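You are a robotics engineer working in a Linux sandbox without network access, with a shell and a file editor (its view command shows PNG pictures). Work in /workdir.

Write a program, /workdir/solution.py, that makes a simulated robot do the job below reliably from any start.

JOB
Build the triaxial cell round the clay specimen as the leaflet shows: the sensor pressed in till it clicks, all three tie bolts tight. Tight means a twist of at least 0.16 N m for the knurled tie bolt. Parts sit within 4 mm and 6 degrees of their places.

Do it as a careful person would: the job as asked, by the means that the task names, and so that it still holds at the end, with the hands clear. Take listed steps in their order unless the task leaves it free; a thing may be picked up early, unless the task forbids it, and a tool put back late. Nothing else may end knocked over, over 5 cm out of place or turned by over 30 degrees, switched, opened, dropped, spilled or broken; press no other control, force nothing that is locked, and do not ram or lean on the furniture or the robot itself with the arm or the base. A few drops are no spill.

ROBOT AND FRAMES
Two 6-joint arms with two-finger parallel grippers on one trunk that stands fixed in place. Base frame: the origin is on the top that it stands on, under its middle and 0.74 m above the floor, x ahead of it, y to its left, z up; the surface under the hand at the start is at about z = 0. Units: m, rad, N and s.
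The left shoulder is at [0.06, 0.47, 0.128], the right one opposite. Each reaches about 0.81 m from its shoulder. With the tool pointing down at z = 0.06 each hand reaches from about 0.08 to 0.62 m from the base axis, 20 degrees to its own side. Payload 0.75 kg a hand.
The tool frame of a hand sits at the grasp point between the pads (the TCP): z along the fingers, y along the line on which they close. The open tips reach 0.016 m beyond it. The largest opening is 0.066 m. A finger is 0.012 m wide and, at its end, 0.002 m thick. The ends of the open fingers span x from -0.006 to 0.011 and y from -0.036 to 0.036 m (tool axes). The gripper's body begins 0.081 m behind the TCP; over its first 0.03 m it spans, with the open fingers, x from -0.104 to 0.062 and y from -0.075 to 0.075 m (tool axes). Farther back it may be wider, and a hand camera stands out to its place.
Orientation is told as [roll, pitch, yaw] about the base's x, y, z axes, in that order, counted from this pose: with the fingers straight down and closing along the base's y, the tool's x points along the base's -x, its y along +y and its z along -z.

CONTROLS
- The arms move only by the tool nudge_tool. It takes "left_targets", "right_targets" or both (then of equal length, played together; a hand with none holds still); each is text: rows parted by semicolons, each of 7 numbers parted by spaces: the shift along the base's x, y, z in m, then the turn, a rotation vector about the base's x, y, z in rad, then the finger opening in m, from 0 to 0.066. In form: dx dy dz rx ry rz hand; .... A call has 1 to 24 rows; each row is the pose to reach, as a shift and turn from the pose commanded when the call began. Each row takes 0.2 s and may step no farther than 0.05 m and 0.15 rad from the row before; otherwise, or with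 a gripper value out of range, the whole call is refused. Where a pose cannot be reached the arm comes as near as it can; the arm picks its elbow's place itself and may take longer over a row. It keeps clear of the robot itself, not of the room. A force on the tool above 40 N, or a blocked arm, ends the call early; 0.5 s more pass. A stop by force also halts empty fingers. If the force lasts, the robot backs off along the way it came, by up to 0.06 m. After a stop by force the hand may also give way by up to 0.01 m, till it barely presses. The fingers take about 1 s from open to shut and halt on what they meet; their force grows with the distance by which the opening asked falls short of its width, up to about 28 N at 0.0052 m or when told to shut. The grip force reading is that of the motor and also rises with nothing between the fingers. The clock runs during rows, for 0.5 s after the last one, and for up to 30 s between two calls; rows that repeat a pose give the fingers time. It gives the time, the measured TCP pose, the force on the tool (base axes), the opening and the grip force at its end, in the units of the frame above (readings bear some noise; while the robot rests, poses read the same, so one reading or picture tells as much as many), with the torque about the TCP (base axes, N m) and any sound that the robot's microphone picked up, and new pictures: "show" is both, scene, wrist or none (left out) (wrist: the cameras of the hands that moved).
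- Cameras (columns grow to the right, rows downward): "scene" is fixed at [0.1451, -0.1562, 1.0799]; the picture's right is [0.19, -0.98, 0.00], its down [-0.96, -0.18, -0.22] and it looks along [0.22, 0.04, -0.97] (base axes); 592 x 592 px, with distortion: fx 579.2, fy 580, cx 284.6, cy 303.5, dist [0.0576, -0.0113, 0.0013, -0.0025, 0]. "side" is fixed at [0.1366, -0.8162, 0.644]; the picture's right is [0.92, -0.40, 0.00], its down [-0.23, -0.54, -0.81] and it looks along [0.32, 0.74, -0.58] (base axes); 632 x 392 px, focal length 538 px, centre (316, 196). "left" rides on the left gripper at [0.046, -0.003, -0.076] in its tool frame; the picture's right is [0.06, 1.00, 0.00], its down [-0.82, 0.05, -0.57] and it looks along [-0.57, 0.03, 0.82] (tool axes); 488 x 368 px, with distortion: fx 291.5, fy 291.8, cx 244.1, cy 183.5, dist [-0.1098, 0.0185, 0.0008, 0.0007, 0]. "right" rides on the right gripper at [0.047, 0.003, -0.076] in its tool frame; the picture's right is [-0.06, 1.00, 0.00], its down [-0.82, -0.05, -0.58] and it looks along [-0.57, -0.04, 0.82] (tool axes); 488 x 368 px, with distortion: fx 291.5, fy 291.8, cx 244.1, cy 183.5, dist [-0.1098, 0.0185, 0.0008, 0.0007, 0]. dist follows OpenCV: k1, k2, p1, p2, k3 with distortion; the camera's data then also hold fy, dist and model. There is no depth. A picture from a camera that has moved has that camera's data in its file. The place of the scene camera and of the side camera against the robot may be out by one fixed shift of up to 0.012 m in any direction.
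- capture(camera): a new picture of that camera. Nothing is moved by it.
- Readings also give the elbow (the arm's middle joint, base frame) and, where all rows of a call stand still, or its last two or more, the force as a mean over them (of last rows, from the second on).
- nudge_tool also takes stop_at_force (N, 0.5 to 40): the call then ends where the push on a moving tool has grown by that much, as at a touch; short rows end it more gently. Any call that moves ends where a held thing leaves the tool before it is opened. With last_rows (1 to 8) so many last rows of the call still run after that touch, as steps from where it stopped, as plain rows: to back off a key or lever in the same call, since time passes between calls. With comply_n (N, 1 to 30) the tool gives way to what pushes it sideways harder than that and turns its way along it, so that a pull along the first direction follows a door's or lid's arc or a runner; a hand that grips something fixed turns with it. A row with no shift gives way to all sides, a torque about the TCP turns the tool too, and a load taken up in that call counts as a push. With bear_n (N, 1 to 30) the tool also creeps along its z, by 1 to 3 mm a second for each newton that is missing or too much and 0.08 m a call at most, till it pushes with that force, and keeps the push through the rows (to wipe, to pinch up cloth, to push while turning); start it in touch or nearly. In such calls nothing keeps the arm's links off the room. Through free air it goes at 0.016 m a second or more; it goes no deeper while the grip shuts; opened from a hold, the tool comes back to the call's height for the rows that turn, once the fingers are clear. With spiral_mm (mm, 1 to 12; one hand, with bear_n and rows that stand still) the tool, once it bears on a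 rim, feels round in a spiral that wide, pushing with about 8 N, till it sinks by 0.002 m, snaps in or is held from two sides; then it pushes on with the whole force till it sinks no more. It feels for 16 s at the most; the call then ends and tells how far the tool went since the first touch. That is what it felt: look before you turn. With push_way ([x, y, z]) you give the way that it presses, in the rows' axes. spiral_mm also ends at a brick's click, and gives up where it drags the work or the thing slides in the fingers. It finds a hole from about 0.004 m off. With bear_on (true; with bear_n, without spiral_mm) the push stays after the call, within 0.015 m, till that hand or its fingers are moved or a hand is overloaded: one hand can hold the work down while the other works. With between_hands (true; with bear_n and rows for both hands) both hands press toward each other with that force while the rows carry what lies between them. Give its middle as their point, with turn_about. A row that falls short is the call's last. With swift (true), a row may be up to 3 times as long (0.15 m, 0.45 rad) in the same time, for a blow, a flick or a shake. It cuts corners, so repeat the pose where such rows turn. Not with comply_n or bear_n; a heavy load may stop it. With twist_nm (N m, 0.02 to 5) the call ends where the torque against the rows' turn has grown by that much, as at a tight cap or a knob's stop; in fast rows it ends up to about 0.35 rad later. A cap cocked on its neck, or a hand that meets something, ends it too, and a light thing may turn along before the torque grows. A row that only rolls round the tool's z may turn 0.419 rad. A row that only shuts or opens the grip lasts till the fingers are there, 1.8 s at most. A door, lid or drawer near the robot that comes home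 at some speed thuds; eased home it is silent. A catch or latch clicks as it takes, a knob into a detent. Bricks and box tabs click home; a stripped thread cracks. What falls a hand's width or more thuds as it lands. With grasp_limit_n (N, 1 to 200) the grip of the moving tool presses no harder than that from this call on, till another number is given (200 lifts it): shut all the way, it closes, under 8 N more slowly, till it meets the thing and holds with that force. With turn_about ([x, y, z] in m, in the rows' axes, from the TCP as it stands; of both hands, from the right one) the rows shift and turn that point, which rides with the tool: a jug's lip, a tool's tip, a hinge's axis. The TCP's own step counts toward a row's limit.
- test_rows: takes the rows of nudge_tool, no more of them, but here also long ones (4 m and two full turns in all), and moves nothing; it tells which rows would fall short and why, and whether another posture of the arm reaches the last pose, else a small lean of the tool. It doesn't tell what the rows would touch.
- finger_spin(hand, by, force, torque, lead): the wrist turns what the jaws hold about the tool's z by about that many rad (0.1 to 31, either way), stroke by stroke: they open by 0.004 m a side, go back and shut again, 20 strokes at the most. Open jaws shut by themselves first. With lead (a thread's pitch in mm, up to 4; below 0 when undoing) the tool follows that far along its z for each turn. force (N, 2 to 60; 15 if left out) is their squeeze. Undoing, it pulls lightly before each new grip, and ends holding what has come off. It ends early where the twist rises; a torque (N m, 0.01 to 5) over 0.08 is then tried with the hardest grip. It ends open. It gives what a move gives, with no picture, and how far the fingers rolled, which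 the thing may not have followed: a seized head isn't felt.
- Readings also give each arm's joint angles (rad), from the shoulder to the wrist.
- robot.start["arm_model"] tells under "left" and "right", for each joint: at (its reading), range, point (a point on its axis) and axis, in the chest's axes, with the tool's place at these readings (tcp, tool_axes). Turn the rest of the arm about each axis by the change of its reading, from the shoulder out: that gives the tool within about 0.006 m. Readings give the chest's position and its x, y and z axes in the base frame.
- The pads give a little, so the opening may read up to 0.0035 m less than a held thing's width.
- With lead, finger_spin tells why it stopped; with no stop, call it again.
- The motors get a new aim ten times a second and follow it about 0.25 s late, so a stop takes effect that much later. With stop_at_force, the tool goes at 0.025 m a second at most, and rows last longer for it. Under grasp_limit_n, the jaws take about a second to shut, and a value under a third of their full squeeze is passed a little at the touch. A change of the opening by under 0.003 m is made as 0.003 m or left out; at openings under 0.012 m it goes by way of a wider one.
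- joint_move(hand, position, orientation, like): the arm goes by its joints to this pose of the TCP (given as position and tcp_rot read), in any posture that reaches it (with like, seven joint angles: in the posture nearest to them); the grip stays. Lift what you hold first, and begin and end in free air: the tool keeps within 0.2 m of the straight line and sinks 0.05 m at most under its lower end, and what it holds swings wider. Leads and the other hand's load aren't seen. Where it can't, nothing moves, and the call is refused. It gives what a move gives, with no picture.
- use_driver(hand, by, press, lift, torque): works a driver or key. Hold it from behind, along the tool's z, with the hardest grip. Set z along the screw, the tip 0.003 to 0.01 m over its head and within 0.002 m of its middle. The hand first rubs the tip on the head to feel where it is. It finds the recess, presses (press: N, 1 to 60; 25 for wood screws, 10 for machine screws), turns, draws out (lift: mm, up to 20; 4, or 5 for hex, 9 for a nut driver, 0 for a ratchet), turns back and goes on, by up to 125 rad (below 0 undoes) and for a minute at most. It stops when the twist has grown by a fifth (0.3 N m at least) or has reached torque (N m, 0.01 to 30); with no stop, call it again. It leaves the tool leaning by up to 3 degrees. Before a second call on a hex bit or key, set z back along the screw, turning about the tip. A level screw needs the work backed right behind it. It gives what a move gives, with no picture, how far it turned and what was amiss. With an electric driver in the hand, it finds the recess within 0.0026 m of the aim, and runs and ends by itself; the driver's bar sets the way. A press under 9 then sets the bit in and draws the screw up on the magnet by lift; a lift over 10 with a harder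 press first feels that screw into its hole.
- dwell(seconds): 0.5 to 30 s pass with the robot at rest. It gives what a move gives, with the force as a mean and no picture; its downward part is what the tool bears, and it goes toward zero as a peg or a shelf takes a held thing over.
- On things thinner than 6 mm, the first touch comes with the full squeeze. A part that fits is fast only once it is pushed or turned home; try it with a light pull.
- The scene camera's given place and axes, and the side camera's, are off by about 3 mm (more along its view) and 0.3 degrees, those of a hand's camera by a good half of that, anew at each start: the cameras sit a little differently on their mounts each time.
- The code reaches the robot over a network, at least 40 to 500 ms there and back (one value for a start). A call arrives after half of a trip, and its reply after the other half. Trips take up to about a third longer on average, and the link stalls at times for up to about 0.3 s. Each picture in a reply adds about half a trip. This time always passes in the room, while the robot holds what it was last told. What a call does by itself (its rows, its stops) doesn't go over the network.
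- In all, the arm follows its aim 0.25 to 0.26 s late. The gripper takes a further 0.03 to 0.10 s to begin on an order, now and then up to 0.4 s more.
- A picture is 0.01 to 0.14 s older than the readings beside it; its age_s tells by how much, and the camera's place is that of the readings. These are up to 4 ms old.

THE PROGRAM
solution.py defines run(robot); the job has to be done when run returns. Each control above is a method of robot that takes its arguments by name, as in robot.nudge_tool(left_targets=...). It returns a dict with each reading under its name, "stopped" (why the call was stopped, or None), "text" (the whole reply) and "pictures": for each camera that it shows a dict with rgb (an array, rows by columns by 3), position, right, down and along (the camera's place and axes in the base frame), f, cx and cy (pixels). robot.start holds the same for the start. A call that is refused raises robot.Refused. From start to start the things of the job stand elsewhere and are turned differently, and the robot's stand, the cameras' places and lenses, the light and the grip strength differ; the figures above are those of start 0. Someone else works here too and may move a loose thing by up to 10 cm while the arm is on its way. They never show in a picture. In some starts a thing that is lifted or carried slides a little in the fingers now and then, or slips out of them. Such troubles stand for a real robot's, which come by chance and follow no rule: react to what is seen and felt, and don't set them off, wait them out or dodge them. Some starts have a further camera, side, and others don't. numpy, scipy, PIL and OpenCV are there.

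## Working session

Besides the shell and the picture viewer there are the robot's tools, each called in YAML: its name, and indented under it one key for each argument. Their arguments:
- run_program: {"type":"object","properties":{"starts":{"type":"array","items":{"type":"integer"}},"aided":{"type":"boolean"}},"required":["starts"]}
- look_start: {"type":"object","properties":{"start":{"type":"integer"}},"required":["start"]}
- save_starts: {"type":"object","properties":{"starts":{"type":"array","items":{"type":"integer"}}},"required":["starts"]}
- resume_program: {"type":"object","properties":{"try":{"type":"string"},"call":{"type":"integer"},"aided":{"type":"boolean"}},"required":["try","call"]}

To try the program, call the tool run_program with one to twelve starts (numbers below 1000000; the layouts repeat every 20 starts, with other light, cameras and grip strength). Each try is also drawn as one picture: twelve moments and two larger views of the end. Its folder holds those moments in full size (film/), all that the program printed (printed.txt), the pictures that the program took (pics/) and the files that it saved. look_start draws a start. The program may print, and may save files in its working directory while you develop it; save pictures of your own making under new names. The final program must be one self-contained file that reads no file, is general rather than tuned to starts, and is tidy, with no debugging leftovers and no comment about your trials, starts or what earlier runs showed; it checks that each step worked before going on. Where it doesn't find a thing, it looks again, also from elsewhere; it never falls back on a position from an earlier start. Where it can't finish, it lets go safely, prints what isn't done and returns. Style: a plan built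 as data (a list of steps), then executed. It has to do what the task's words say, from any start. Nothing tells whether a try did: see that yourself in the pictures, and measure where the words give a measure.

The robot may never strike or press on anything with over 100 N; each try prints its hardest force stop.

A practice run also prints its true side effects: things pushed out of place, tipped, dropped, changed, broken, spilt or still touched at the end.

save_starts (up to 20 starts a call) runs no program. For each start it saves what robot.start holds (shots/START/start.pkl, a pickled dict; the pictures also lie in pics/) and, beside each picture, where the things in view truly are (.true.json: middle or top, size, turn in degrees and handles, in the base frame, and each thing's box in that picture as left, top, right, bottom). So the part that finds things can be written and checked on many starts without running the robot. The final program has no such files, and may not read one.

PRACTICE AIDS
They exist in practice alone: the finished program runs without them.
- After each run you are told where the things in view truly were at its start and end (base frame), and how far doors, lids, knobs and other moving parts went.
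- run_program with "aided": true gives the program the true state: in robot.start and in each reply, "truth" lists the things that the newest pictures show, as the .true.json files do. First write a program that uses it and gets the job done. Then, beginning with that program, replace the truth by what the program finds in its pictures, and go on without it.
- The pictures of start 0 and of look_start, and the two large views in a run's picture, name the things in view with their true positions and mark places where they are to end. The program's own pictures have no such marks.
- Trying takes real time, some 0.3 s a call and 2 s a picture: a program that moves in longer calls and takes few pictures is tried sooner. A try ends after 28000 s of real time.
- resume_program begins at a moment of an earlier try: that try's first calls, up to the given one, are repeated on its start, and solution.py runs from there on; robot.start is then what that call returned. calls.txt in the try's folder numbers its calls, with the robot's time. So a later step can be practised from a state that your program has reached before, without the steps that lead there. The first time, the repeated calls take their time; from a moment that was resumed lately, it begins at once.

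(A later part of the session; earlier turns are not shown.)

```bash
cd /workdir; cat src/g_arms.py src/f_planner.py
```

```text
# ---------------------------------------------------------------- driving the arms

COMPLIANCE = np.array([6.4, 6.4, 2.9, 20, 15, 66]) / 1000
SAG_PER_TORQUE = np.array([0, 2.95, 1.4, 9.5, 7.0, 0]) / 1000
FRICTION_BAND = np.array([2.2, 8.5, 8.0, 2.6, 3.2, 2.8]) / 1000
BAND_PER_TORQUE = np.array([0, 1.35, 0, 0, 0, 0]) / 1000
AIM_SCATTER = np.array([1.5, 1.8, 2.5, 2.5, 2.7, 3.2]) / 1000
AIM_LOW, AIM_HIGH = JOINT_LOW - [0.015, 0.015, 0.2, 0.015, 0.1, 0.015], JOINT_HIGH + 0.015
ROW_SHIFT, ROW_TURN, ROWS_PER_CALL = 0.048, 0.145, 24


def weight_torques(angles):
    """What the arm's own weight asks of each joint."""
    tool, motions = forward(angles)
    elbow = turn(Z, angles[0]) @ turn(Y, angles[1]) @ UPPER_ARM
    wrist, hand = carry(tool, np.array([-HAND_LENGTH * Z, [-0.01, 0, -0.115]]))
    torques = np.zeros(6)
    for centre, weight, joints in ((0.6 * elbow, 7.85, 2), ((elbow + wrist) / 2, 8.34, 4), (hand, 9.81, 6)):
        torques[:joints] -= weight * (motions[:3] - skew(centre) @ motions[3:])[2, :joints]
    return torques


def friction_band(angles):
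    return FRICTION_BAND + BAND_PER_TORQUE * np.abs(weight_torques(angles))


def tool_read_at(hand, angles):
    return shift(SHOULDER[hand]) @ forward(angles)[0]


def gap(first, second):
    """How far apart two frames lie, and by how much they are turned."""
    step = log6(inv(first) @ second)
    return norm(step[:3]), norm(step[3:])


def eased(count):
    """Shares of a way, one for each row, that start and end gently."""
    steps = np.minimum(np.minimum(np.arange(count), np.arange(count)[::-1]) + 0.7, 3)
    return np.cumsum(steps) / steps.sum()


def stray(misses):
    """The largest of some misses, where those in height count less."""
    return norm(misses * [1, 1, 0.45], axis=-1).max()


class Arms:
    """Moves the arms to true poses, making up for the joints' friction, sag and reading errors."""

    def __init__(self, robot, world):
        self.robot, self.world, self.reply = robot, world, robot.start
        self.command, self.heard = {}, ''
        self.jaws = dict.fromkeys(HANDS, WIDE_OPEN)
        self.trim = {hand: np.zeros(6) for hand in HANDS}

    def call(self, control, **arguments):
        try:
            self.reply = reply = getattr(self.robot, control)(**arguments)
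        except self.robot.Refused as refusal:
            raise Trouble(f'the robot refused: {refusal}') from refusal
        self.heard += reply['text'].partition('heard:')[2].partition('\n')[0]
        for hand in HANDS:
            self.world.note_angles(hand, read_angles(reply, hand, [read_tool(reply, hand)]))
            self.world.opening[hand] = reply[f'{hand}_opening']
        return reply

    def picture(self, camera):
        picture = self.robot.capture(camera=camera)['pictures'][camera]
        if camera in HANDS:
            tools = [read_tool(self.reply, camera), read_camera(picture) @ inv(self.world.lens_as_read[camera])]
            self.world.note_angles(camera, read_angles(self.reply, camera, tools))
        return picture

    def resting_aims(self, hand, readings):
        """The commands under which the arm, with its weight and without friction, rests at these readings."""
        return readings - SAG_PER_TORQUE * np.apply_along_axis(weight_torques, -1, readings) + self.trim[hand]

    def anchor(self, hand):
        """Tells an arm to stay where it is, so that its command is known: at first, and after a stop has reset it."""
        self.command[hand] = read_tool(self.reply, hand)
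        frame = tool_read_at(hand, np.clip(self.resting_aims(hand, self.world.angles[hand]), AIM_LOW, AIM_HIGH))
        self.call('joint_move', hand=hand, position=list(frame[:3, 3]), like=list(self.reply[f'{hand}_joint angles']),
                  orientation=list(Rotation.from_matrix(frame[:3, :3] @ FINGERS_DOWN).as_euler('xyz')))
        self.command[hand] = frame

    def send(self, hand, frames, **options):
        """Plays commanded frames as rows; says why they were cut short, if they were."""
        for first in range(0, len(frames), ROWS_PER_CALL):
            chunk, origin = frames[first:first + ROWS_PER_CALL], self.command[hand]
            rows = [np.r_[frame[:3, 3] - origin[:3, 3], log6(frame @ inv(origin))[3:], self.jaws[hand]] for frame in chunk]
            text = ';'.join(' '.join(f'{number:.6f}' for number in row) for row in rows)
            reply = self.call('nudge_tool', **{f'{hand}_targets': text}, **options)
            if reply['stopped'] or 'out of reach' in reply['text']:
                self.anchor(hand)
                return reply['stopped'] or 'out of reach'
            self.command[hand] = chunk[-1]
        return None

    def play(self, hand, aims, **options):
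        """Plays commanded joint angles, with rows put in where a step would be too long."""
        frames = [self.command[hand]]
        for aim in np.clip(aims, AIM_LOW, AIM_HIGH):
            last, frame = frames[-1], tool_read_at(hand, aim)
            count = int(np.max(np.divide(gap(last, frame), (ROW_SHIFT, ROW_TURN)))) + 1
            frames += [last @ exp6(log6(inv(last) @ frame) * (k + 1) / count) for k in range(count)]
        return self.send(hand, frames[1:], **options)

    def follow(self, hand, tools, **options):
        """Takes the tool through true frames, one for each row."""
        readings = self.world.angles_for(hand, np.array(tools))
        if (readings < AIM_LOW).any() or (readings > AIM_HIGH).any():
            raise Trouble(f'the {hand} arm cannot reach that far')
        return self.drive(hand, readings, **options)

    def drive(self, hand, readings, free=True, **options):
        """Takes the joints through readings, one for each row. In free air it learns from what is left over."""
        path = np.vstack([self.world.angles[hand], readings])
        way = np.clip(np.diff(path, axis=0) / 0.0005, -1, 1) * (np.ptp(path, axis=0) > 0.0012)
        rest, push = self.resting_aims(hand, path), way * [friction_band(angles) for angles in readings]
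        aims = [rest[0] + push[0]] if len(readings) > 1 else []
        stopped = self.play(hand, aims + list(rest[1:] + push) + [rest[-1] + push[-1]] * 2 + [rest[-1]], **options)
        if free and not stopped:
            left_over = np.clip(path[-1] - self.world.angles[hand], -0.015, 0.015) * np.abs(way[-1])
            learned = np.where(np.abs(left_over) > 2.2 * AIM_SCATTER, 0.6, 0.25) * left_over
            self.trim[hand] = np.clip(self.trim[hand] + learned, -0.025, 0.025)
        return stopped

    def line(self, hand, goal, step=0.01, **options):
        """Goes to a frame in a straight line, by about that much in each row."""
        start = self.world.tool(hand)
        way = log6(inv(start) @ goal)
        count = int(max(norm(way[:3]) / step, norm(way[3:]) / 0.07)) + 1
        return self.follow(hand, [start @ exp6(way * share) for share in eased(count)], **options)

    def circle(self, hand, axis, grasp, angle, **options):
        """Goes round an axis, from a grasp given in that axis's frame."""
        def tools(shares):
            return axis @ rigid(turn(Z, angle * shares)) @ grasp

        length = joint_length(np.diff(self.world.angles_for(hand, tools(np.linspace(0, 1, 20))), axis=0)).sum()
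        return self.follow(hand, tools(eased(int(length / 0.016) + 4)), **options)

    def settle(self, hand, goal, within, points=PAD * Z):
        """Corrects the arm in free air till points that ride with the tool are where the goal puts them."""
        for _ in range(3):
            if stray(carry(self.world.tool(hand), points) - carry(goal, points)) < within or self.line(hand, goal, 0.007):
                return

    def push(self, hand, force, point):
        """Leans the joints so that the tool bears with a force on a point that it touches, and eases off again."""
        angles = self.world.angles[hand]
        give = COMPLIANCE * (forward(angles)[1].T @ np.r_[force, np.cross(point - SHOULDER[hand], force)])
        give += np.clip(give / 0.01, -1, 1) * friction_band(angles)
        shares = np.array([0.2, 0.4, 0.6, 0.8, 1, 1, 1, 1, 0.6, 0.3, 0.1])
        return self.play(hand, self.resting_aims(hand, angles) + np.outer(shares, give))

    def grip(self, hand, opening, **options):
        self.jaws[hand] = opening
        return self.send(hand, [self.command[hand]] * 2, **options)


# ---------------------------------------------------------------- choosing poses and ways

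BODY_MARGIN, ARM_MARGIN, WAY_MARGIN = 5 * MM, 12 * MM, 20 * MM
LINE_OF_SIGHT = np.array([0, -0.15, 1]) / np.hypot(0.15, 1)
GRASP_TILTS, GRASP_SPINS = np.radians(np.arange(-150, 151, 7.5)), np.radians(np.arange(0, 360, 10))
PAD, TIP_GAP, STAND_OFF, LIFT = 10 * MM, 1.5 * MM, 70 * MM, 50 * MM
Choice = namedtuple('Choice', 'cost hand grasp width opening')


def release_opening(shape):
    return min(shape.grip.width + 14 * MM, WIDE_OPEN)


def joint_length(steps):
    """About how far, in metres, the hand goes in these steps of the joints."""
    return norm(steps * [0.45, 0.45, 0.35, 0.17, 0.2, 0.13], axis=-1)


class Planner:
    """Tells which poses an arm can take, and finds ways between them."""

    def __init__(self, world):
        self.world = world

    def ease(self, hand, tools):
        """How far, in rad, the nearest joint is from its end. A stretched arm is unsteady, so the elbow counts less."""
        angles = self.world.angles_for(hand, tools)
        return np.minimum((angles - JOINT_LOW) / [1, 1, 3, 1, 1, 1], JOINT_HIGH - angles).min(-1)

    def balls(self, hand, tools=None):
        """An arm and its load as centres and radii, where it is or at these tool frames."""
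        world, load = self.world, self.world.held(hand)
        tools = world.tool(hand)[None] if tools is None else tools
        links = robot_links(hand, tools, world.opening[hand])
        if load:
            points = carry(tools @ world.value[load], skin(world.shape[load]))
            links.append((points, np.zeros(points.shape[1])))
        return (np.vstack([centres.reshape(-1, 3) for centres, _ in links]),
                np.concatenate([np.tile(radii, len(tools)) for _, radii in links]))

    def clearance(self, hand, tools, opening, ignore=(), other_arm=None, table=True):
        """For each tool frame, the room that the arm and its load have; the bulkier links are asked for more."""
        world, load = self.world, self.world.held(hand)
        solids, links = world.solids(ignore), robot_links(hand, tools, opening)
        margins = [0, 0] + [BODY_MARGIN] * len(HAND_BALLS) + [ARM_MARGIN] * 2
        if load and load not in ignore:
            links.append((carry(tools @ world.value[load], skin(world.shape[load])), 0))
            margins.append(0)
        room = np.full(tools.shape[:-2], 0.06)
        for (centres, radii), margin in zip(links, margins):
            distance = solids.distance(centres)
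            if table or margin:
                distance = np.minimum(distance, centres[..., 2])
            if other_arm:
                apart = (cdist(centres.reshape(-1, 3), other_arm[0]) - other_arm[1]).min(1)
                distance = np.minimum(distance, apart.reshape(distance.shape) - ARM_MARGIN)
            room = np.minimum(room, (distance - radii).min(-1) - margin)
        return room

    def stops(self, hand, end, room):
        """Joint angles for one end of a way, followed by those of places with room above and beside it."""
        angle, radius, height, heading, tilt, roll = to_polar(hand, end)
        tools = from_polar(hand, [
            (angle + aside / radius, max(radius - pull, 0.2), height + rise, heading, tilt * share, roll * share)
            for rise in (0.02, 0.07, 0.12, 0.18, 0.25, 0.32) for pull in (-0.06, 0, 0.07, 0.16, 0.26)
            for aside, share in ((0, 1), (0, 0.4), (-0.08, 1), (0.08, 1))])
        tools = tools[self.ease(hand, tools) > 0.06]
        return self.world.angles_for(hand, np.vstack([end[None], tools[room(tools) > WAY_MARGIN]]))

    def route(self, hand, goal, margin=WAY_MARGIN):
        """A short one of many ways up, across and down that keeps clear, as joint angles row by row."""
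        world, other_arm = self.world, self.balls(OTHER[hand])
        ends = np.array([world.tool(hand), goal])

        def room(tools):
            return self.clearance(hand, tools, world.opening[hand], other_arm=other_arm)

        @cache
        def is_clear(start, end):
            angles = np.linspace(start, end, int(joint_length(np.subtract(end, start)) / 0.015) + 2)
            near_ends = end_room[:, None] + 0.2 * joint_length(angles - np.array([[first[0]], [last[0]]]))
            return (room(world.tools_at(hand, angles)) >= np.minimum(near_ends.min(0), margin)).all()

        end_room = room(ends) - 1.5 * MM
        if end_room[1] < 0 or self.ease(hand, goal) < 0:
            raise Trouble(f'the {hand} arm cannot be where it is needed')
        first, last = (self.stops(hand, end, room) for end in ends)
        lengths = joint_length(first - first[0])[:, None] + joint_length(first[:, None] - last) + joint_length(last - last[0])
        ranks = np.unique(np.geomspace(1, lengths.size, 700).astype(int)) - 1
        for index in np.argsort(lengths, axis=None)[ranks]:
            corners = [tuple(angles) for angles in (first[0], first[index // len(last)], last[index % len(last)], last[0])]
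            if is_clear(*corners[:2]) and is_clear(*corners[2:]) and is_clear(*corners[1:3]):
                return self.paced(hand, np.array(corners))
        raise Trouble(f'the {hand} arm has no clear way')

    def paced(self, hand, corners):
        """Rows along a way: short ones at its corners and where there is little room, since the arm trails behind."""
        marks = np.r_[0, np.cumsum(joint_length(np.diff(corners, axis=0)) + 1e-9)]
        along = np.linspace(0, marks[-1], int(marks[-1] / 0.008) + 2)

        def angles_at(places):
            return np.transpose([np.interp(places, marks, joint) for joint in corners.T])

        room = self.clearance(hand, self.world.tools_at(hand, angles_at(along)), self.world.opening[hand])
        steps = np.clip(np.minimum(0.65 * room, np.sqrt(0.02 * np.abs(along[:, None] - marks).min(1))), 0.008, 0.04)
        rows = np.r_[0, np.cumsum(2 * np.diff(along) / (steps[1:] + steps[:-1]))]
        return angles_at(np.interp(np.linspace(0, rows[-1], int(rows[-1]) + 2)[1:], rows, along))

    def viewpoints(self, hand, target, distances, lowest=0.0):
        """Tool frames in reach from which the hand's camera looks at a point."""
        headings, tilts, distances = (grid.ravel() for grid in np.meshgrid(
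            np.radians(np.arange(0, 360, 15)), np.radians(np.arange(-30, 41, 10)), distances))
        eye, axes = self.world.value[hand, 'lens'], attitude(headings, tilts)
        sights = eye[:3, 3] + distances[:, None] * (eye[:3, :3] @ LINE_OF_SIGHT)
        tools = rigid(axes, target - np.einsum('nij,nj->ni', axes, sights))
        radius = norm((tools[:, :3, 3] - SHOULDER[hand])[:, :2], axis=1)
        return tools[(self.ease(hand, tools) > 0.1) & (tools[:, 2, 3] > lowest) & (radius > 0.2)]

    def first_clear(self, hand, tools, costs, other_arm, room=WAY_MARGIN + 5 * MM):
        """The cheapest of these tool frames that has room."""
        order = np.argsort(costs)
        for batch in np.array_split(order, len(order) // 20 + 1):
            clear = self.clearance(hand, tools[batch], WIDE_OPEN, other_arm=other_arm) > room if len(batch) else []
            if np.any(clear):
                return tools[batch[clear][0]]
        raise Trouble(f'the {hand} hand has no place to look from')

    def grasps(self, name, pose):
        """Tool frames in a part's frame, by place along its axis, by tilt and by spin about its axis."""
        grip = self.world.shape[name].grip
        if is_lying(pose):
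            tilts, spins = GRASP_TILTS, GRASP_SPINS + bearing(pose[2])
            heights = np.array([[grip.height]] + [[height] for height, _ in grip.others])
        else:
            tilts, spins = GRASP_TILTS[np.abs(GRASP_TILTS) < 1.4], GRASP_SPINS
            lowest = grip.floor + TIP_GAP + 6.2 * MM * (np.cos(tilts) + np.abs(np.sin(tilts)))
            heights = np.maximum(grip.height, lowest)[None]
        return rigid(attitude(spins, tilts[:, None]), heights[..., None, None] * Z) @ shift(-PAD * Z)

    def bother(self, hand, name, tools, offsets, opening):
        """What speaks against gripping a part with these tool frames, backing off from there and moving by the offsets."""
        stages = np.array([tools, tools @ shift(-0.035 * Z), tools @ shift(-STAND_OFF * Z)] + [shift(way) @ tools for way in offsets])
        ease = self.ease(hand, stages).min(0)
        cost = np.full(ease.shape, np.inf)
        able = (ease > 0.02) & (np.abs(tools[..., 2, 1]) < 0.12) & (tools[..., 2, 2] < -0.2)
        if able.any():
            room = self.clearance(hand, stages[:, able], opening, ignore=[name], table=False).min(0)
            polars = to_polar(hand, tools[able])
            cost[able] = np.where(room > 2 * MM, 0, np.inf) + 3 * np.exp(-room / 0.007) + 2 * np.exp(-ease[able] / 0.08) \
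                + polars[:, 4] ** 2 + 0.03 * polars[:, 3] ** 2
        return cost

    def can_turn(self, hand, name, tools):
        able = (self.ease(hand, tools) > 0.06) & (tools[..., 2, 2] < -0.5)
        if able.any():
            able[able] = self.clearance(hand, tools[able], release_opening(self.world.shape[name]), [name], table=False) > 2.5 * MM
        return able

    def arcs(self, hand, name, tools):
        """For tool frames all round an upright part, through how many rad the hand can turn it clockwise."""
        able = self.can_turn(hand, name, tools)
        reached = np.cumprod([np.roll(able, k, axis=-1) for k in range(len(GRASP_SPINS))], axis=0)
        return GRASP_SPINS[1] * reached[1:].sum(0)

    def swing(self, hand, name, axis, grasp, most):
        """Through how many rad the arm can take a grasp clockwise round an axis."""
        tools = axis @ rigid(turn(Z, -np.arange(0.05, most, 0.05))) @ grasp
        return 0.05 * np.cumprod(self.can_turn(hand, name, tools)).sum()

    def placing(self, hand, name, tools, approach, turning):
        """What speaks against ending with tool frames that lie all round a part; turning weighs the arc that is left."""
        cost = self.bother(hand, name, tools, approach, release_opening(self.world.shape[name]))
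        return cost + turning / (self.arcs(hand, name, tools) + 0.01) if turning else cost

    def looks_alike(self, name, seat, turns):
        """Whether a part may sit on its seat turned by these angles."""
        return np.abs(wrap(turns, 2 * np.pi / (1 if is_lying(seat) else self.world.shape[name].symmetry or 36))) < 0.01

    def endings(self, name, pose, seat, approach, turning=0):
        """For each hand and each grasp of a part, the least that speaks against ending with it on a seat."""
        tools, allowed = seat @ self.grasps(name, pose), self.looks_alike(name, seat, GRASP_SPINS - GRASP_SPINS[:, None])
        return {hand: np.where(allowed, self.placing(hand, name, tools, approach, turning)[..., None, :], np.inf).min(-1)
                for hand in HANDS}

    def choose(self, name, pose, endings=None):
        """The best hand, grasp and opening to take a part from a pose. The usual place and a wide opening are liked best."""
        grip, choices = self.world.shape[name].grip, []
        widths = [grip.width] + [width for _, width in grip.others]
        for place, (grasps, width) in enumerate(zip(self.grasps(name, pose), widths)):
            for hand, (narrow, spare) in itertools.product(HANDS, enumerate((22 * MM, 11 * MM))):
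                opening = min(width + spare, WIDE_OPEN)
                costs = self.bother(hand, name, pose @ grasps, [LIFT * Z], opening) + narrow + 0.5 * place
                costs += endings[hand][place] if endings else 0
                choices.append(Choice(costs.min(), hand, grasps.reshape(-1, 4, 4)[costs.argmin()], width, opening))
        return min(choices, key=lambda choice: choice.cost)

    def best_turn(self, name, seat, approach, turning):
        """How best to turn a held part about its axis on its seat."""
        tools = seat @ rigid(turn(Z, GRASP_SPINS)) @ inv(self.world.value[name])
        costs = self.placing(self.world.holder[name], name, tools, approach, turning)
        costs[~self.looks_alike(name, seat, GRASP_SPINS)] = np.inf
        if costs.min() == np.inf:
            raise Trouble(f'the {name} cannot be set down the way it is held')
        return rigid(turn(Z, GRASP_SPINS[costs.argmin()]))

    def choose_for_turning(self, name):
        """The best hand and first grasp for long strokes round a part that stays where it is."""
        pose = self.world.pose(name)
        grasps, shape = self.grasps(name, pose)[0], self.world.shape[name]
        costs = np.array([self.placing(hand, name, pose @ grasps, [], 4) for hand in HANDS])
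        if costs.min() == np.inf:
            raise Trouble(f'no hand can turn the {name}')
        hand, tilt, spin = np.unravel_index(costs.argmin(), costs.shape)
        return Choice(costs.min(), HANDS[hand], grasps[tilt, spin], shape.grip.width, release_opening(shape))

    def stopover(self, name, endings):
        """A grasp and a place on the table such that a part put down there can be taken on to its seat."""
        pose, best = self.world.pose(name), (np.inf, None, None)
        least = self.choose(name, pose).cost
        places = table_grid(0.04, (0.12, -0.4), (0.5, 0.4))
        room = self.world.solids([name]).distance(places + 0.02 * Z, 0.15)
        reach = np.max([norm(places - SHOULDER[hand] * (X + Y), axis=1) for hand in HANDS], axis=0)
        rest = np.eye(4)
        if is_lying(pose):
            rest = lying_frame(self.world.shape[name])
            rest = rest @ rigid(turn(Z, bearing(rest[2]) - bearing(pose[2])))
        for place in places[np.argsort(0.2 * reach - room)[:45:3]]:
            for heading in np.radians(np.arange(0, 360, 45) if is_lying(pose) else [0]):
                spot = rigid(turn(Z, heading), place) @ rest
                onward = self.choose(name, spot, endings)
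                if least + onward.cost < best[0]:
                    first = self.choose(name, pose, self.endings(name, pose, spot, [LIFT * Z]))
                    best = min(best, (first.cost + onward.cost, first, spot), key=lambda option: option[0])
            if best[0] < least + 4 or least == np.inf:
                break
        if best[0] == np.inf:
            raise Trouble(f'no hand can bring the {name} to its place')
        return best[1:]
```

```bash
cd /workdir; cat src/e_eyes.py src/d_world.py
```

```text
# ---------------------------------------------------------------- following and finding the parts

TABLE_LOW, TABLE_HIGH = np.array([-0.06, -0.62]), np.array([0.78, 0.58])
SCENERY = ('rack', 'leaflet')
LEEWAY, WIDE_LEEWAY = spread(1.0, 8), spread(4, [60, 60, 20])
SHOVE = spread([0.6, 0.6, 0], [0, 0, 8])


def table_grid(step, low=TABLE_LOW, high=TABLE_HIGH):
    x, y = np.meshgrid(*(np.arange(first, last, step) for first, last in zip(low, high)))
    return np.c_[x.ravel(), y.ravel(), np.zeros(x.size)]


def lying_frame(shape):
    """A turned part at rest on its side, with its axis along x."""
    ends = np.array([(height, part.radius) for part in shape.drums for height in (part.low, part.high)])
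    middle = (ends[:, 0].min() + ends[:, 0].max()) / 2
    slopes = np.linspace(-0.12, 0.12, 49)[:, None]
    heights = (ends[:, 1] * np.cos(slopes) - (ends[:, 0] - middle) * np.sin(slopes)).max(1)
    return rigid(turn(Y, np.pi / 2 - slopes[heights.argmin(), 0]), heights.min() * Z) @ shift(-middle * Z)


def resting_frames(shape, lying):
    """The ways in which a shape may rest, each with its first spot over the origin."""
    rest = lying_frame(shape) if lying else np.eye(4)
    rest = shift(-carry(rest, shape.spots[0].point)[0] * (X + Y)) @ rest
    sector = 2 * np.pi / (1 if lying else shape.symmetry or 360)
    return rigid(turn(Z, np.arange(0, sector - 1e-3, np.radians(10 if lying else 4)))) @ rest


def resting_spread(pose, millimetres, milliradians, tipping=1.0):
    """The doubt in a resting part's pose, in its own axes: along the table and about the vertical, little else."""
    upward = np.abs(pose[2, :3])
    return spread(millimetres * (1 - upward ** 2) + 0.15, milliradians * upward ** 2 + tipping)


class Eyes:
    """Takes pictures and puts what they show into the filter."""

    def __init__(self, world, arms):
        self.world, self.arms = world, arms
        self.table_colour, self.missed = {}, Counter()

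    def view(self, camera):
        world, view = self.world, View(camera, self.arms.picture(camera))
        view.angles = world.angles.get(camera)
        inward = inv(world.camera(camera))
        for hand in HANDS:
            links = robot_links(hand, world.tool(hand), world.opening[hand], np.arange(16, -72, -4))
            for centres, radii in links[:2] if hand == camera else links:
                view.block_out(carry(inward, centres), radii, 6 if hand == camera else 3)
        grid = table_grid(0.012, (0.05, -0.55), (0.55, 0.45))
        rays = carry(inward, grid)
        rays = rays[view.shows(rays) & (norm(rays, axis=1) < 2.2 * world.camera(camera)[2, 3])]
        rays = rays[~self.screens(view).hide(rays, np.zeros(3), 8 * MM)]
        if len(rays) > 40:
            self.table_colour[camera] = np.median(view.at(view.colours, view.project(rays)), axis=0)
        view.table = self.table_colour.setdefault(camera, np.median(view.colours, axis=(0, 1)))
        return view

    def screens(self, view, but=None):
        inward = inv(self.world.camera(view.camera))
        return Solids([(FIXTURES, inward)] + [(shape, inward @ self.world.pose(name))
                                              for name, shape in self.world.shape.items() if name != but])

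    def take_in(self, view, name, fit):
        def miss_and_slope():
            frame, slope = self.world.seen_from(view.camera, name)
            return log6(inv(frame) @ fit.frame), slope
        self.world.update(miss_and_slope, fit.weight, fit.pull)

    def track(self, view, name, leeway=LEEWAY):
        """Refines a part from a picture. Says True if it is there, False if it is not, None if it cannot be seen."""
        world = self.world
        guess, slope = world.seen_from(view.camera, name)
        if not view.resolves(guess[:3, 3]):
            return None
        cov = slope @ world.cov @ slope.T
        fit = Fitter(view, world.shape[name], self.screens(view, name)).fit(guess, cov + np.diag(leeway ** 2))
        if fit is None:
            return None
        if fit.support < 0.5 or fit.colour < 0.15:
            return False
        pull = fit.weight @ log6(inv(guess) @ fit.frame) + fit.pull
        weight = fit.weight + np.diag(leeway ** -2) / 100
        if pull @ np.linalg.solve(weight + weight @ cov @ weight, pull) > 30:
            if fit.support < 0.62 or fit.count < 30 or world.holder[name] == 'base':
                return False
            if name == 'base' and view.camera in HANDS:
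                world.loosen((view.camera, 'slack'), 2 * SLACK)
                world.loosen(name, SHOVE)
            else:
                world.loosen(name, np.abs(log6(inv(guess) @ fit.frame)))
        self.take_in(view, name, fit)
        return True

    def look(self, camera):
        """A picture, and for each known part whether it was seen in its place."""
        view = self.view(camera)
        view.seen = {name: self.track(view, name) for name in SHAPES if name in self.world.shape and name not in SCENERY}
        for name, seen in view.seen.items():
            self.missed[name] = 0 if seen else self.missed[name] + (seen is False)
        return view

    def free_cells(self, name, cells):
        """Those places on the table or the rack's plate where a loose part could rest."""
        world = self.world
        if 'leaflet' in world.shape and name != 'leaflet':
            x, y, _ = carry(inv(world.pose('leaflet')), cells).T
            cells = cells[(y < -0.005) | (np.abs(x) > 0.215 + 0.2 * y)]
        if 'rack' in world.shape:
            on_rack = Solids([(RACK, world.pose('rack'))]).distance(cells + 4 * MM * Z) < 6 * MM
            cells = np.vstack([cells, cells[on_rack] + RACK_TOP * MM * Z])
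        return cells[world.solids([name]).distance(cells + 12 * MM * Z, 0.02) > 6 * MM]

    def likely_poses(self, view, name, lying, near=None, most=15):
        """The resting poses at which the spots of a part best have their colours."""
        shape, inward = SHAPES[name], inv(self.world.camera(view.camera))
        rests, step = resting_frames(shape, lying), 3 * MM * (3 if name == 'leaflet' else 1)
        offsets = carry(rests, np.array([spot.point for spot in shape.spots]))
        cells = self.free_cells(name, table_grid(step) if near is None else table_grid(step, near[:2] - 0.14, near[:2] + 0.14))
        points = carry(inward, cells + offsets[0, 0])
        first = view.likeness(shape.spots[0].colour, view.project(points)) * view.shows(points) * view.resolves(points)
        cell, rest = np.flatnonzero(first > 0.25), np.arange(len(rests))
        cell, rest = np.repeat(cell, len(rest)), np.tile(rest, len(cell))
        lost = 1 - first[cell]
        for k, spot in enumerate(shape.spots[1:], 1):
            points = carry(inward, cells[cell] + offsets[rest, k])
            lost = lost + np.where(view.shows(points), 1 - view.likeness(spot.colour, view.project(points)), 0.5)
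            keep = lost < 0.55 * k + 1
            cell, rest, lost = cell[keep], rest[keep], lost[keep]
        poses = []
        while len(cell) and len(poses) < most:
            best = lost.argmin()
            poses.append((1 - lost[best] / len(shape.spots), shift(cells[cell[best]]) @ rests[rest[best]]))
            keep = norm(cells[cell] - cells[cell[best]], axis=1) > 4 * step
            cell, rest, lost = cell[keep], rest[keep], lost[keep]
        return poses

    def recall(self, views):
        """Goes through pictures, setting the arm back in the filter to where it was for each."""
        now = dict(self.world.angles)
        for view in views:
            if view.camera in HANDS:
                self.world.note_angles(view.camera, view.angles)
            yield view
        for hand in HANDS:
            self.world.note_angles(hand, now[hand])

    def evidence(self, view, name, pose):
        """How much a picture speaks for a part resting about there, or against it; and the pose that fits."""
        eye = self.world.camera(view.camera)
        doubt = resting_spread(pose, 9 if name == 'leaflet' else 3, 50) + spread(3 * eye[2, 3], 3)
        fit = Fitter(view, SHAPES[name], self.screens(view, name)).fit(inv(eye) @ pose, np.diag(doubt ** 2))
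        if fit is None or not view.resolves(fit.frame[:3, 3]):
            return 0, pose
        foot = carry(eye @ fit.frame @ inv(pose), pose[:3, 3])[0]
        foot = eye[:3, 3] + (foot - eye[:3, 3]) * (pose[2, 3] - eye[2, 3]) / (foot[2] - eye[2, 3])
        return (fit.support * np.sqrt(fit.colour) - 0.45) * min(1, fit.count / 25), rigid(pose[:3, :3], foot)

    def find(self, name, views, ways, hints=()):
        """Looks for a part, upright or lying as the ways allow, and enters it anew if the pictures agree on a place."""
        candidates, poses, near = [], [], hints[0][:3, 3] if hints else None
        for view in self.recall(views):
            guesses = [guess for lying in ways for guess in self.likely_poses(view, name, lying, near)]
            for likeness, pose in guesses + [(1, hint) for hint in hints]:
                evidence, pose = self.evidence(view, name, pose)
                candidates.append((likeness * (evidence + 0.45), pose))
        for _, pose in sorted(candidates, key=lambda candidate: -candidate[0]):
            if len(poses) < 12 and all(norm((pose - other)[:3, 3]) > 7 * MM for other in poses):
                poses.append(pose)
        sums = np.sum([[self.evidence(view, name, pose)[0] for pose in poses] for view in self.recall(views)], axis=0)
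        if not poses or sums.max() < 0.1:
            return False
        pose = poses[sums.argmax()]
        turning = 100 if SHAPES[name].symmetry or is_lying(pose) else 0
        self.world.add(name, SHAPES[name], pose, resting_spread(pose, 12 if len(views) == 1 else 4, turning))
        self.missed[name] = 0
        return any([self.track(view, name) for view in self.recall(views)]) or self.world.forget(name)


# ---------------------------------------------------------------- the filter

SLACK = spread(0.6, 2.0)


class World:
    """What is known of the parts and of the robot's errors: named blocks of six numbers, filtered."""

    def __init__(self, start):
        self.value, self.block, self.cov = {}, {}, np.zeros((0, 0))
        self.shape, self.holder = {}, {}
        self.angles, self.opening, self.lens_as_read = {}, {}, {}
        for hand in HANDS:
            tool = read_tool(start, hand)
            self.lens_as_read[hand] = inv(tool) @ read_camera(start['pictures'][hand])
            self.angles[hand] = read_angles(start, hand, [tool])
            self.opening[hand] = start[f'{hand}_opening']
            self.put((hand, 'mount'), shift(SHOULDER[hand]), spread(6, 6))
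            self.put((hand, 'joints'), np.zeros(6), np.array([12, 10, 10, 40, 30, 45]) / 1000)
            self.put((hand, 'slack'), np.eye(4), SLACK)
            self.put((hand, 'lens'), self.lens_as_read[hand], spread(1.5, 4))
        self.put('scene', read_camera(start['pictures']['scene']), spread(7, 5))

    def put(self, name, value, sigma):
        """Starts a block afresh."""
        if name not in self.block:
            self.block[name] = slice(len(self.cov), len(self.cov) + 6)
            self.cov = np.pad(self.cov, (0, 6))
        self.value[name] = value
        self.cov[self.block[name]] = self.cov[:, self.block[name]] = 0
        self.loosen(name, sigma)

    def loosen(self, name, sigma):
        self.cov[self.block[name], self.block[name]] += np.diag(sigma ** 2)

    def add(self, name, shape, pose, sigma, holder=None):
        self.shape[name], self.holder[name] = shape, holder
        self.put(name, pose, sigma)

    def forget(self, name):
        self.shape.pop(name, None)
        self.holder[name] = None

    def note_angles(self, hand, angles):
        """Takes in a reading; the farther the arm has gone, the more of its slack is new."""
        kept = np.exp(-norm(angles - self.angles[hand]) / 0.4) * 0.93
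        name = hand, 'slack'
        self.value[name] = exp6(kept * log6(self.value[name]))
        self.cov[self.block[name]] *= kept
        self.cov[:, self.block[name]] *= kept
        self.loosen(name, SLACK * np.sqrt(1 - kept ** 2))
        self.angles[hand] = angles

    def chain(self, name, parent=None):
        """The frame of a block on top of its parent, and its motion for each number of the state."""
        frame, slope = parent or (np.eye(4), np.zeros((6, len(self.cov))))
        frame, slope = frame @ self.value[name], slope.copy()
        slope[:, self.block[name]] += adjoint(frame)
        return frame, slope

    def chain_tool(self, hand):
        mount, slope = self.chain((hand, 'mount'))
        tool, motions = forward(self.angles[hand] + self.value[hand, 'joints'])
        slope[:, self.block[hand, 'joints']] = adjoint(mount) @ motions
        return self.chain((hand, 'slack'), (mount @ tool, slope))

    def chain_camera(self, camera):
        return self.chain((camera, 'lens'), self.chain_tool(camera)) if camera in HANDS else self.chain(camera)

    def chain_holder(self, holder):
        return holder and (self.chain_tool(holder) if holder in HANDS else self.chain_part(holder))

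    def chain_part(self, name):
        return self.chain(name, self.chain_holder(self.holder[name]))

    def tool(self, hand):
        return self.chain_tool(hand)[0]

    def camera(self, camera):
        return self.chain_camera(camera)[0]

    def pose(self, name):
        return self.chain_part(name)[0]

    def held(self, hand):
        return next((name for name, holder in self.holder.items() if holder == hand), None)

    def in_hand(self, name):
        return self.holder[name] in HANDS

    def solids(self, but=()):
        """The fixtures and the parts that are not in a hand."""
        return Solids([(FIXTURES, np.eye(4))] + [(shape, self.pose(name)) for name, shape in self.shape.items()
                                                 if name not in but and not self.in_hand(name)])

    def angles_for(self, hand, tools):
        """The joint readings at which the tool truly has these frames."""
        nominal = inv(self.value[hand, 'mount']) @ tools @ inv(self.value[hand, 'slack'])
        return inverse(nominal) - self.value[hand, 'joints']

    def tools_at(self, hand, readings):
        nominal = np.array([forward(angles + self.value[hand, 'joints'])[0] for angles in readings])
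        return self.value[hand, 'mount'] @ nominal @ self.value[hand, 'slack']

    def seen_from(self, camera, name):
        """A part's frame in a camera's, and its motion in its own axes for each number of the state."""
        (eye, eye_slope), (pose, slope) = self.chain_camera(camera), self.chain_part(name)
        return inv(eye) @ pose, adjoint(inv(pose)) @ (slope - eye_slope)

    def hand_over(self, name, holder):
        """From now on the part rides with this hand or this other part, or with nothing."""
        pose, slope = self.chain_part(name)
        parent, parent_slope = self.chain_holder(holder) or (np.eye(4), 0)
        change = np.eye(len(self.cov))
        change[self.block[name]] = adjoint(inv(pose)) @ (slope - parent_slope)
        self.cov = change @ self.cov @ change.T
        self.value[name], self.holder[name] = inv(parent) @ pose, holder

    def grasp(self, name, hand):
        """The fingers have shut on a part: its axis now lies midway between them."""
        self.hand_over(name, hand)
        self.loosen(name, spread([1, 1, 0.4], [12, 12, 8]))
        points = self.shape[name].grip.height * Z + [[0, 0, 0], [0, 0, 0.03]]

        def miss_and_slope():
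            across = self.value[name][1, :3]
            slope = np.zeros((2, len(self.cov)))
            slope[:, self.block[name]] = np.c_[[across] * 2, np.cross(points, across)]
            return -carry(self.value[name], points)[:, 1], slope
        self.update(miss_and_slope, np.diag(np.array([0.25, 0.6]) ** -2) / MM ** 2)

    def update(self, miss_and_slope, weight, pull=0):
        """An iterated Kalman update. The function gives what the state misses a measurement by, and its slope."""
        before, step = dict(self.value), np.zeros(len(self.cov))
        for _ in range(2):
            miss, slope = miss_and_slope()
            gain = self.cov @ slope.T @ inv(weight @ slope @ self.cov @ slope.T + np.eye(len(miss)))
            step = gain @ (weight @ (miss + slope @ step) + pull)
            for name, value in before.items():
                part = step[self.block[name]]
                self.value[name] = value + part if value.ndim == 1 else value @ exp6(part)
        self.cov -= gain @ weight @ slope @ self.cov
        self.cov = (self.cov + self.cov.T) / 2
```

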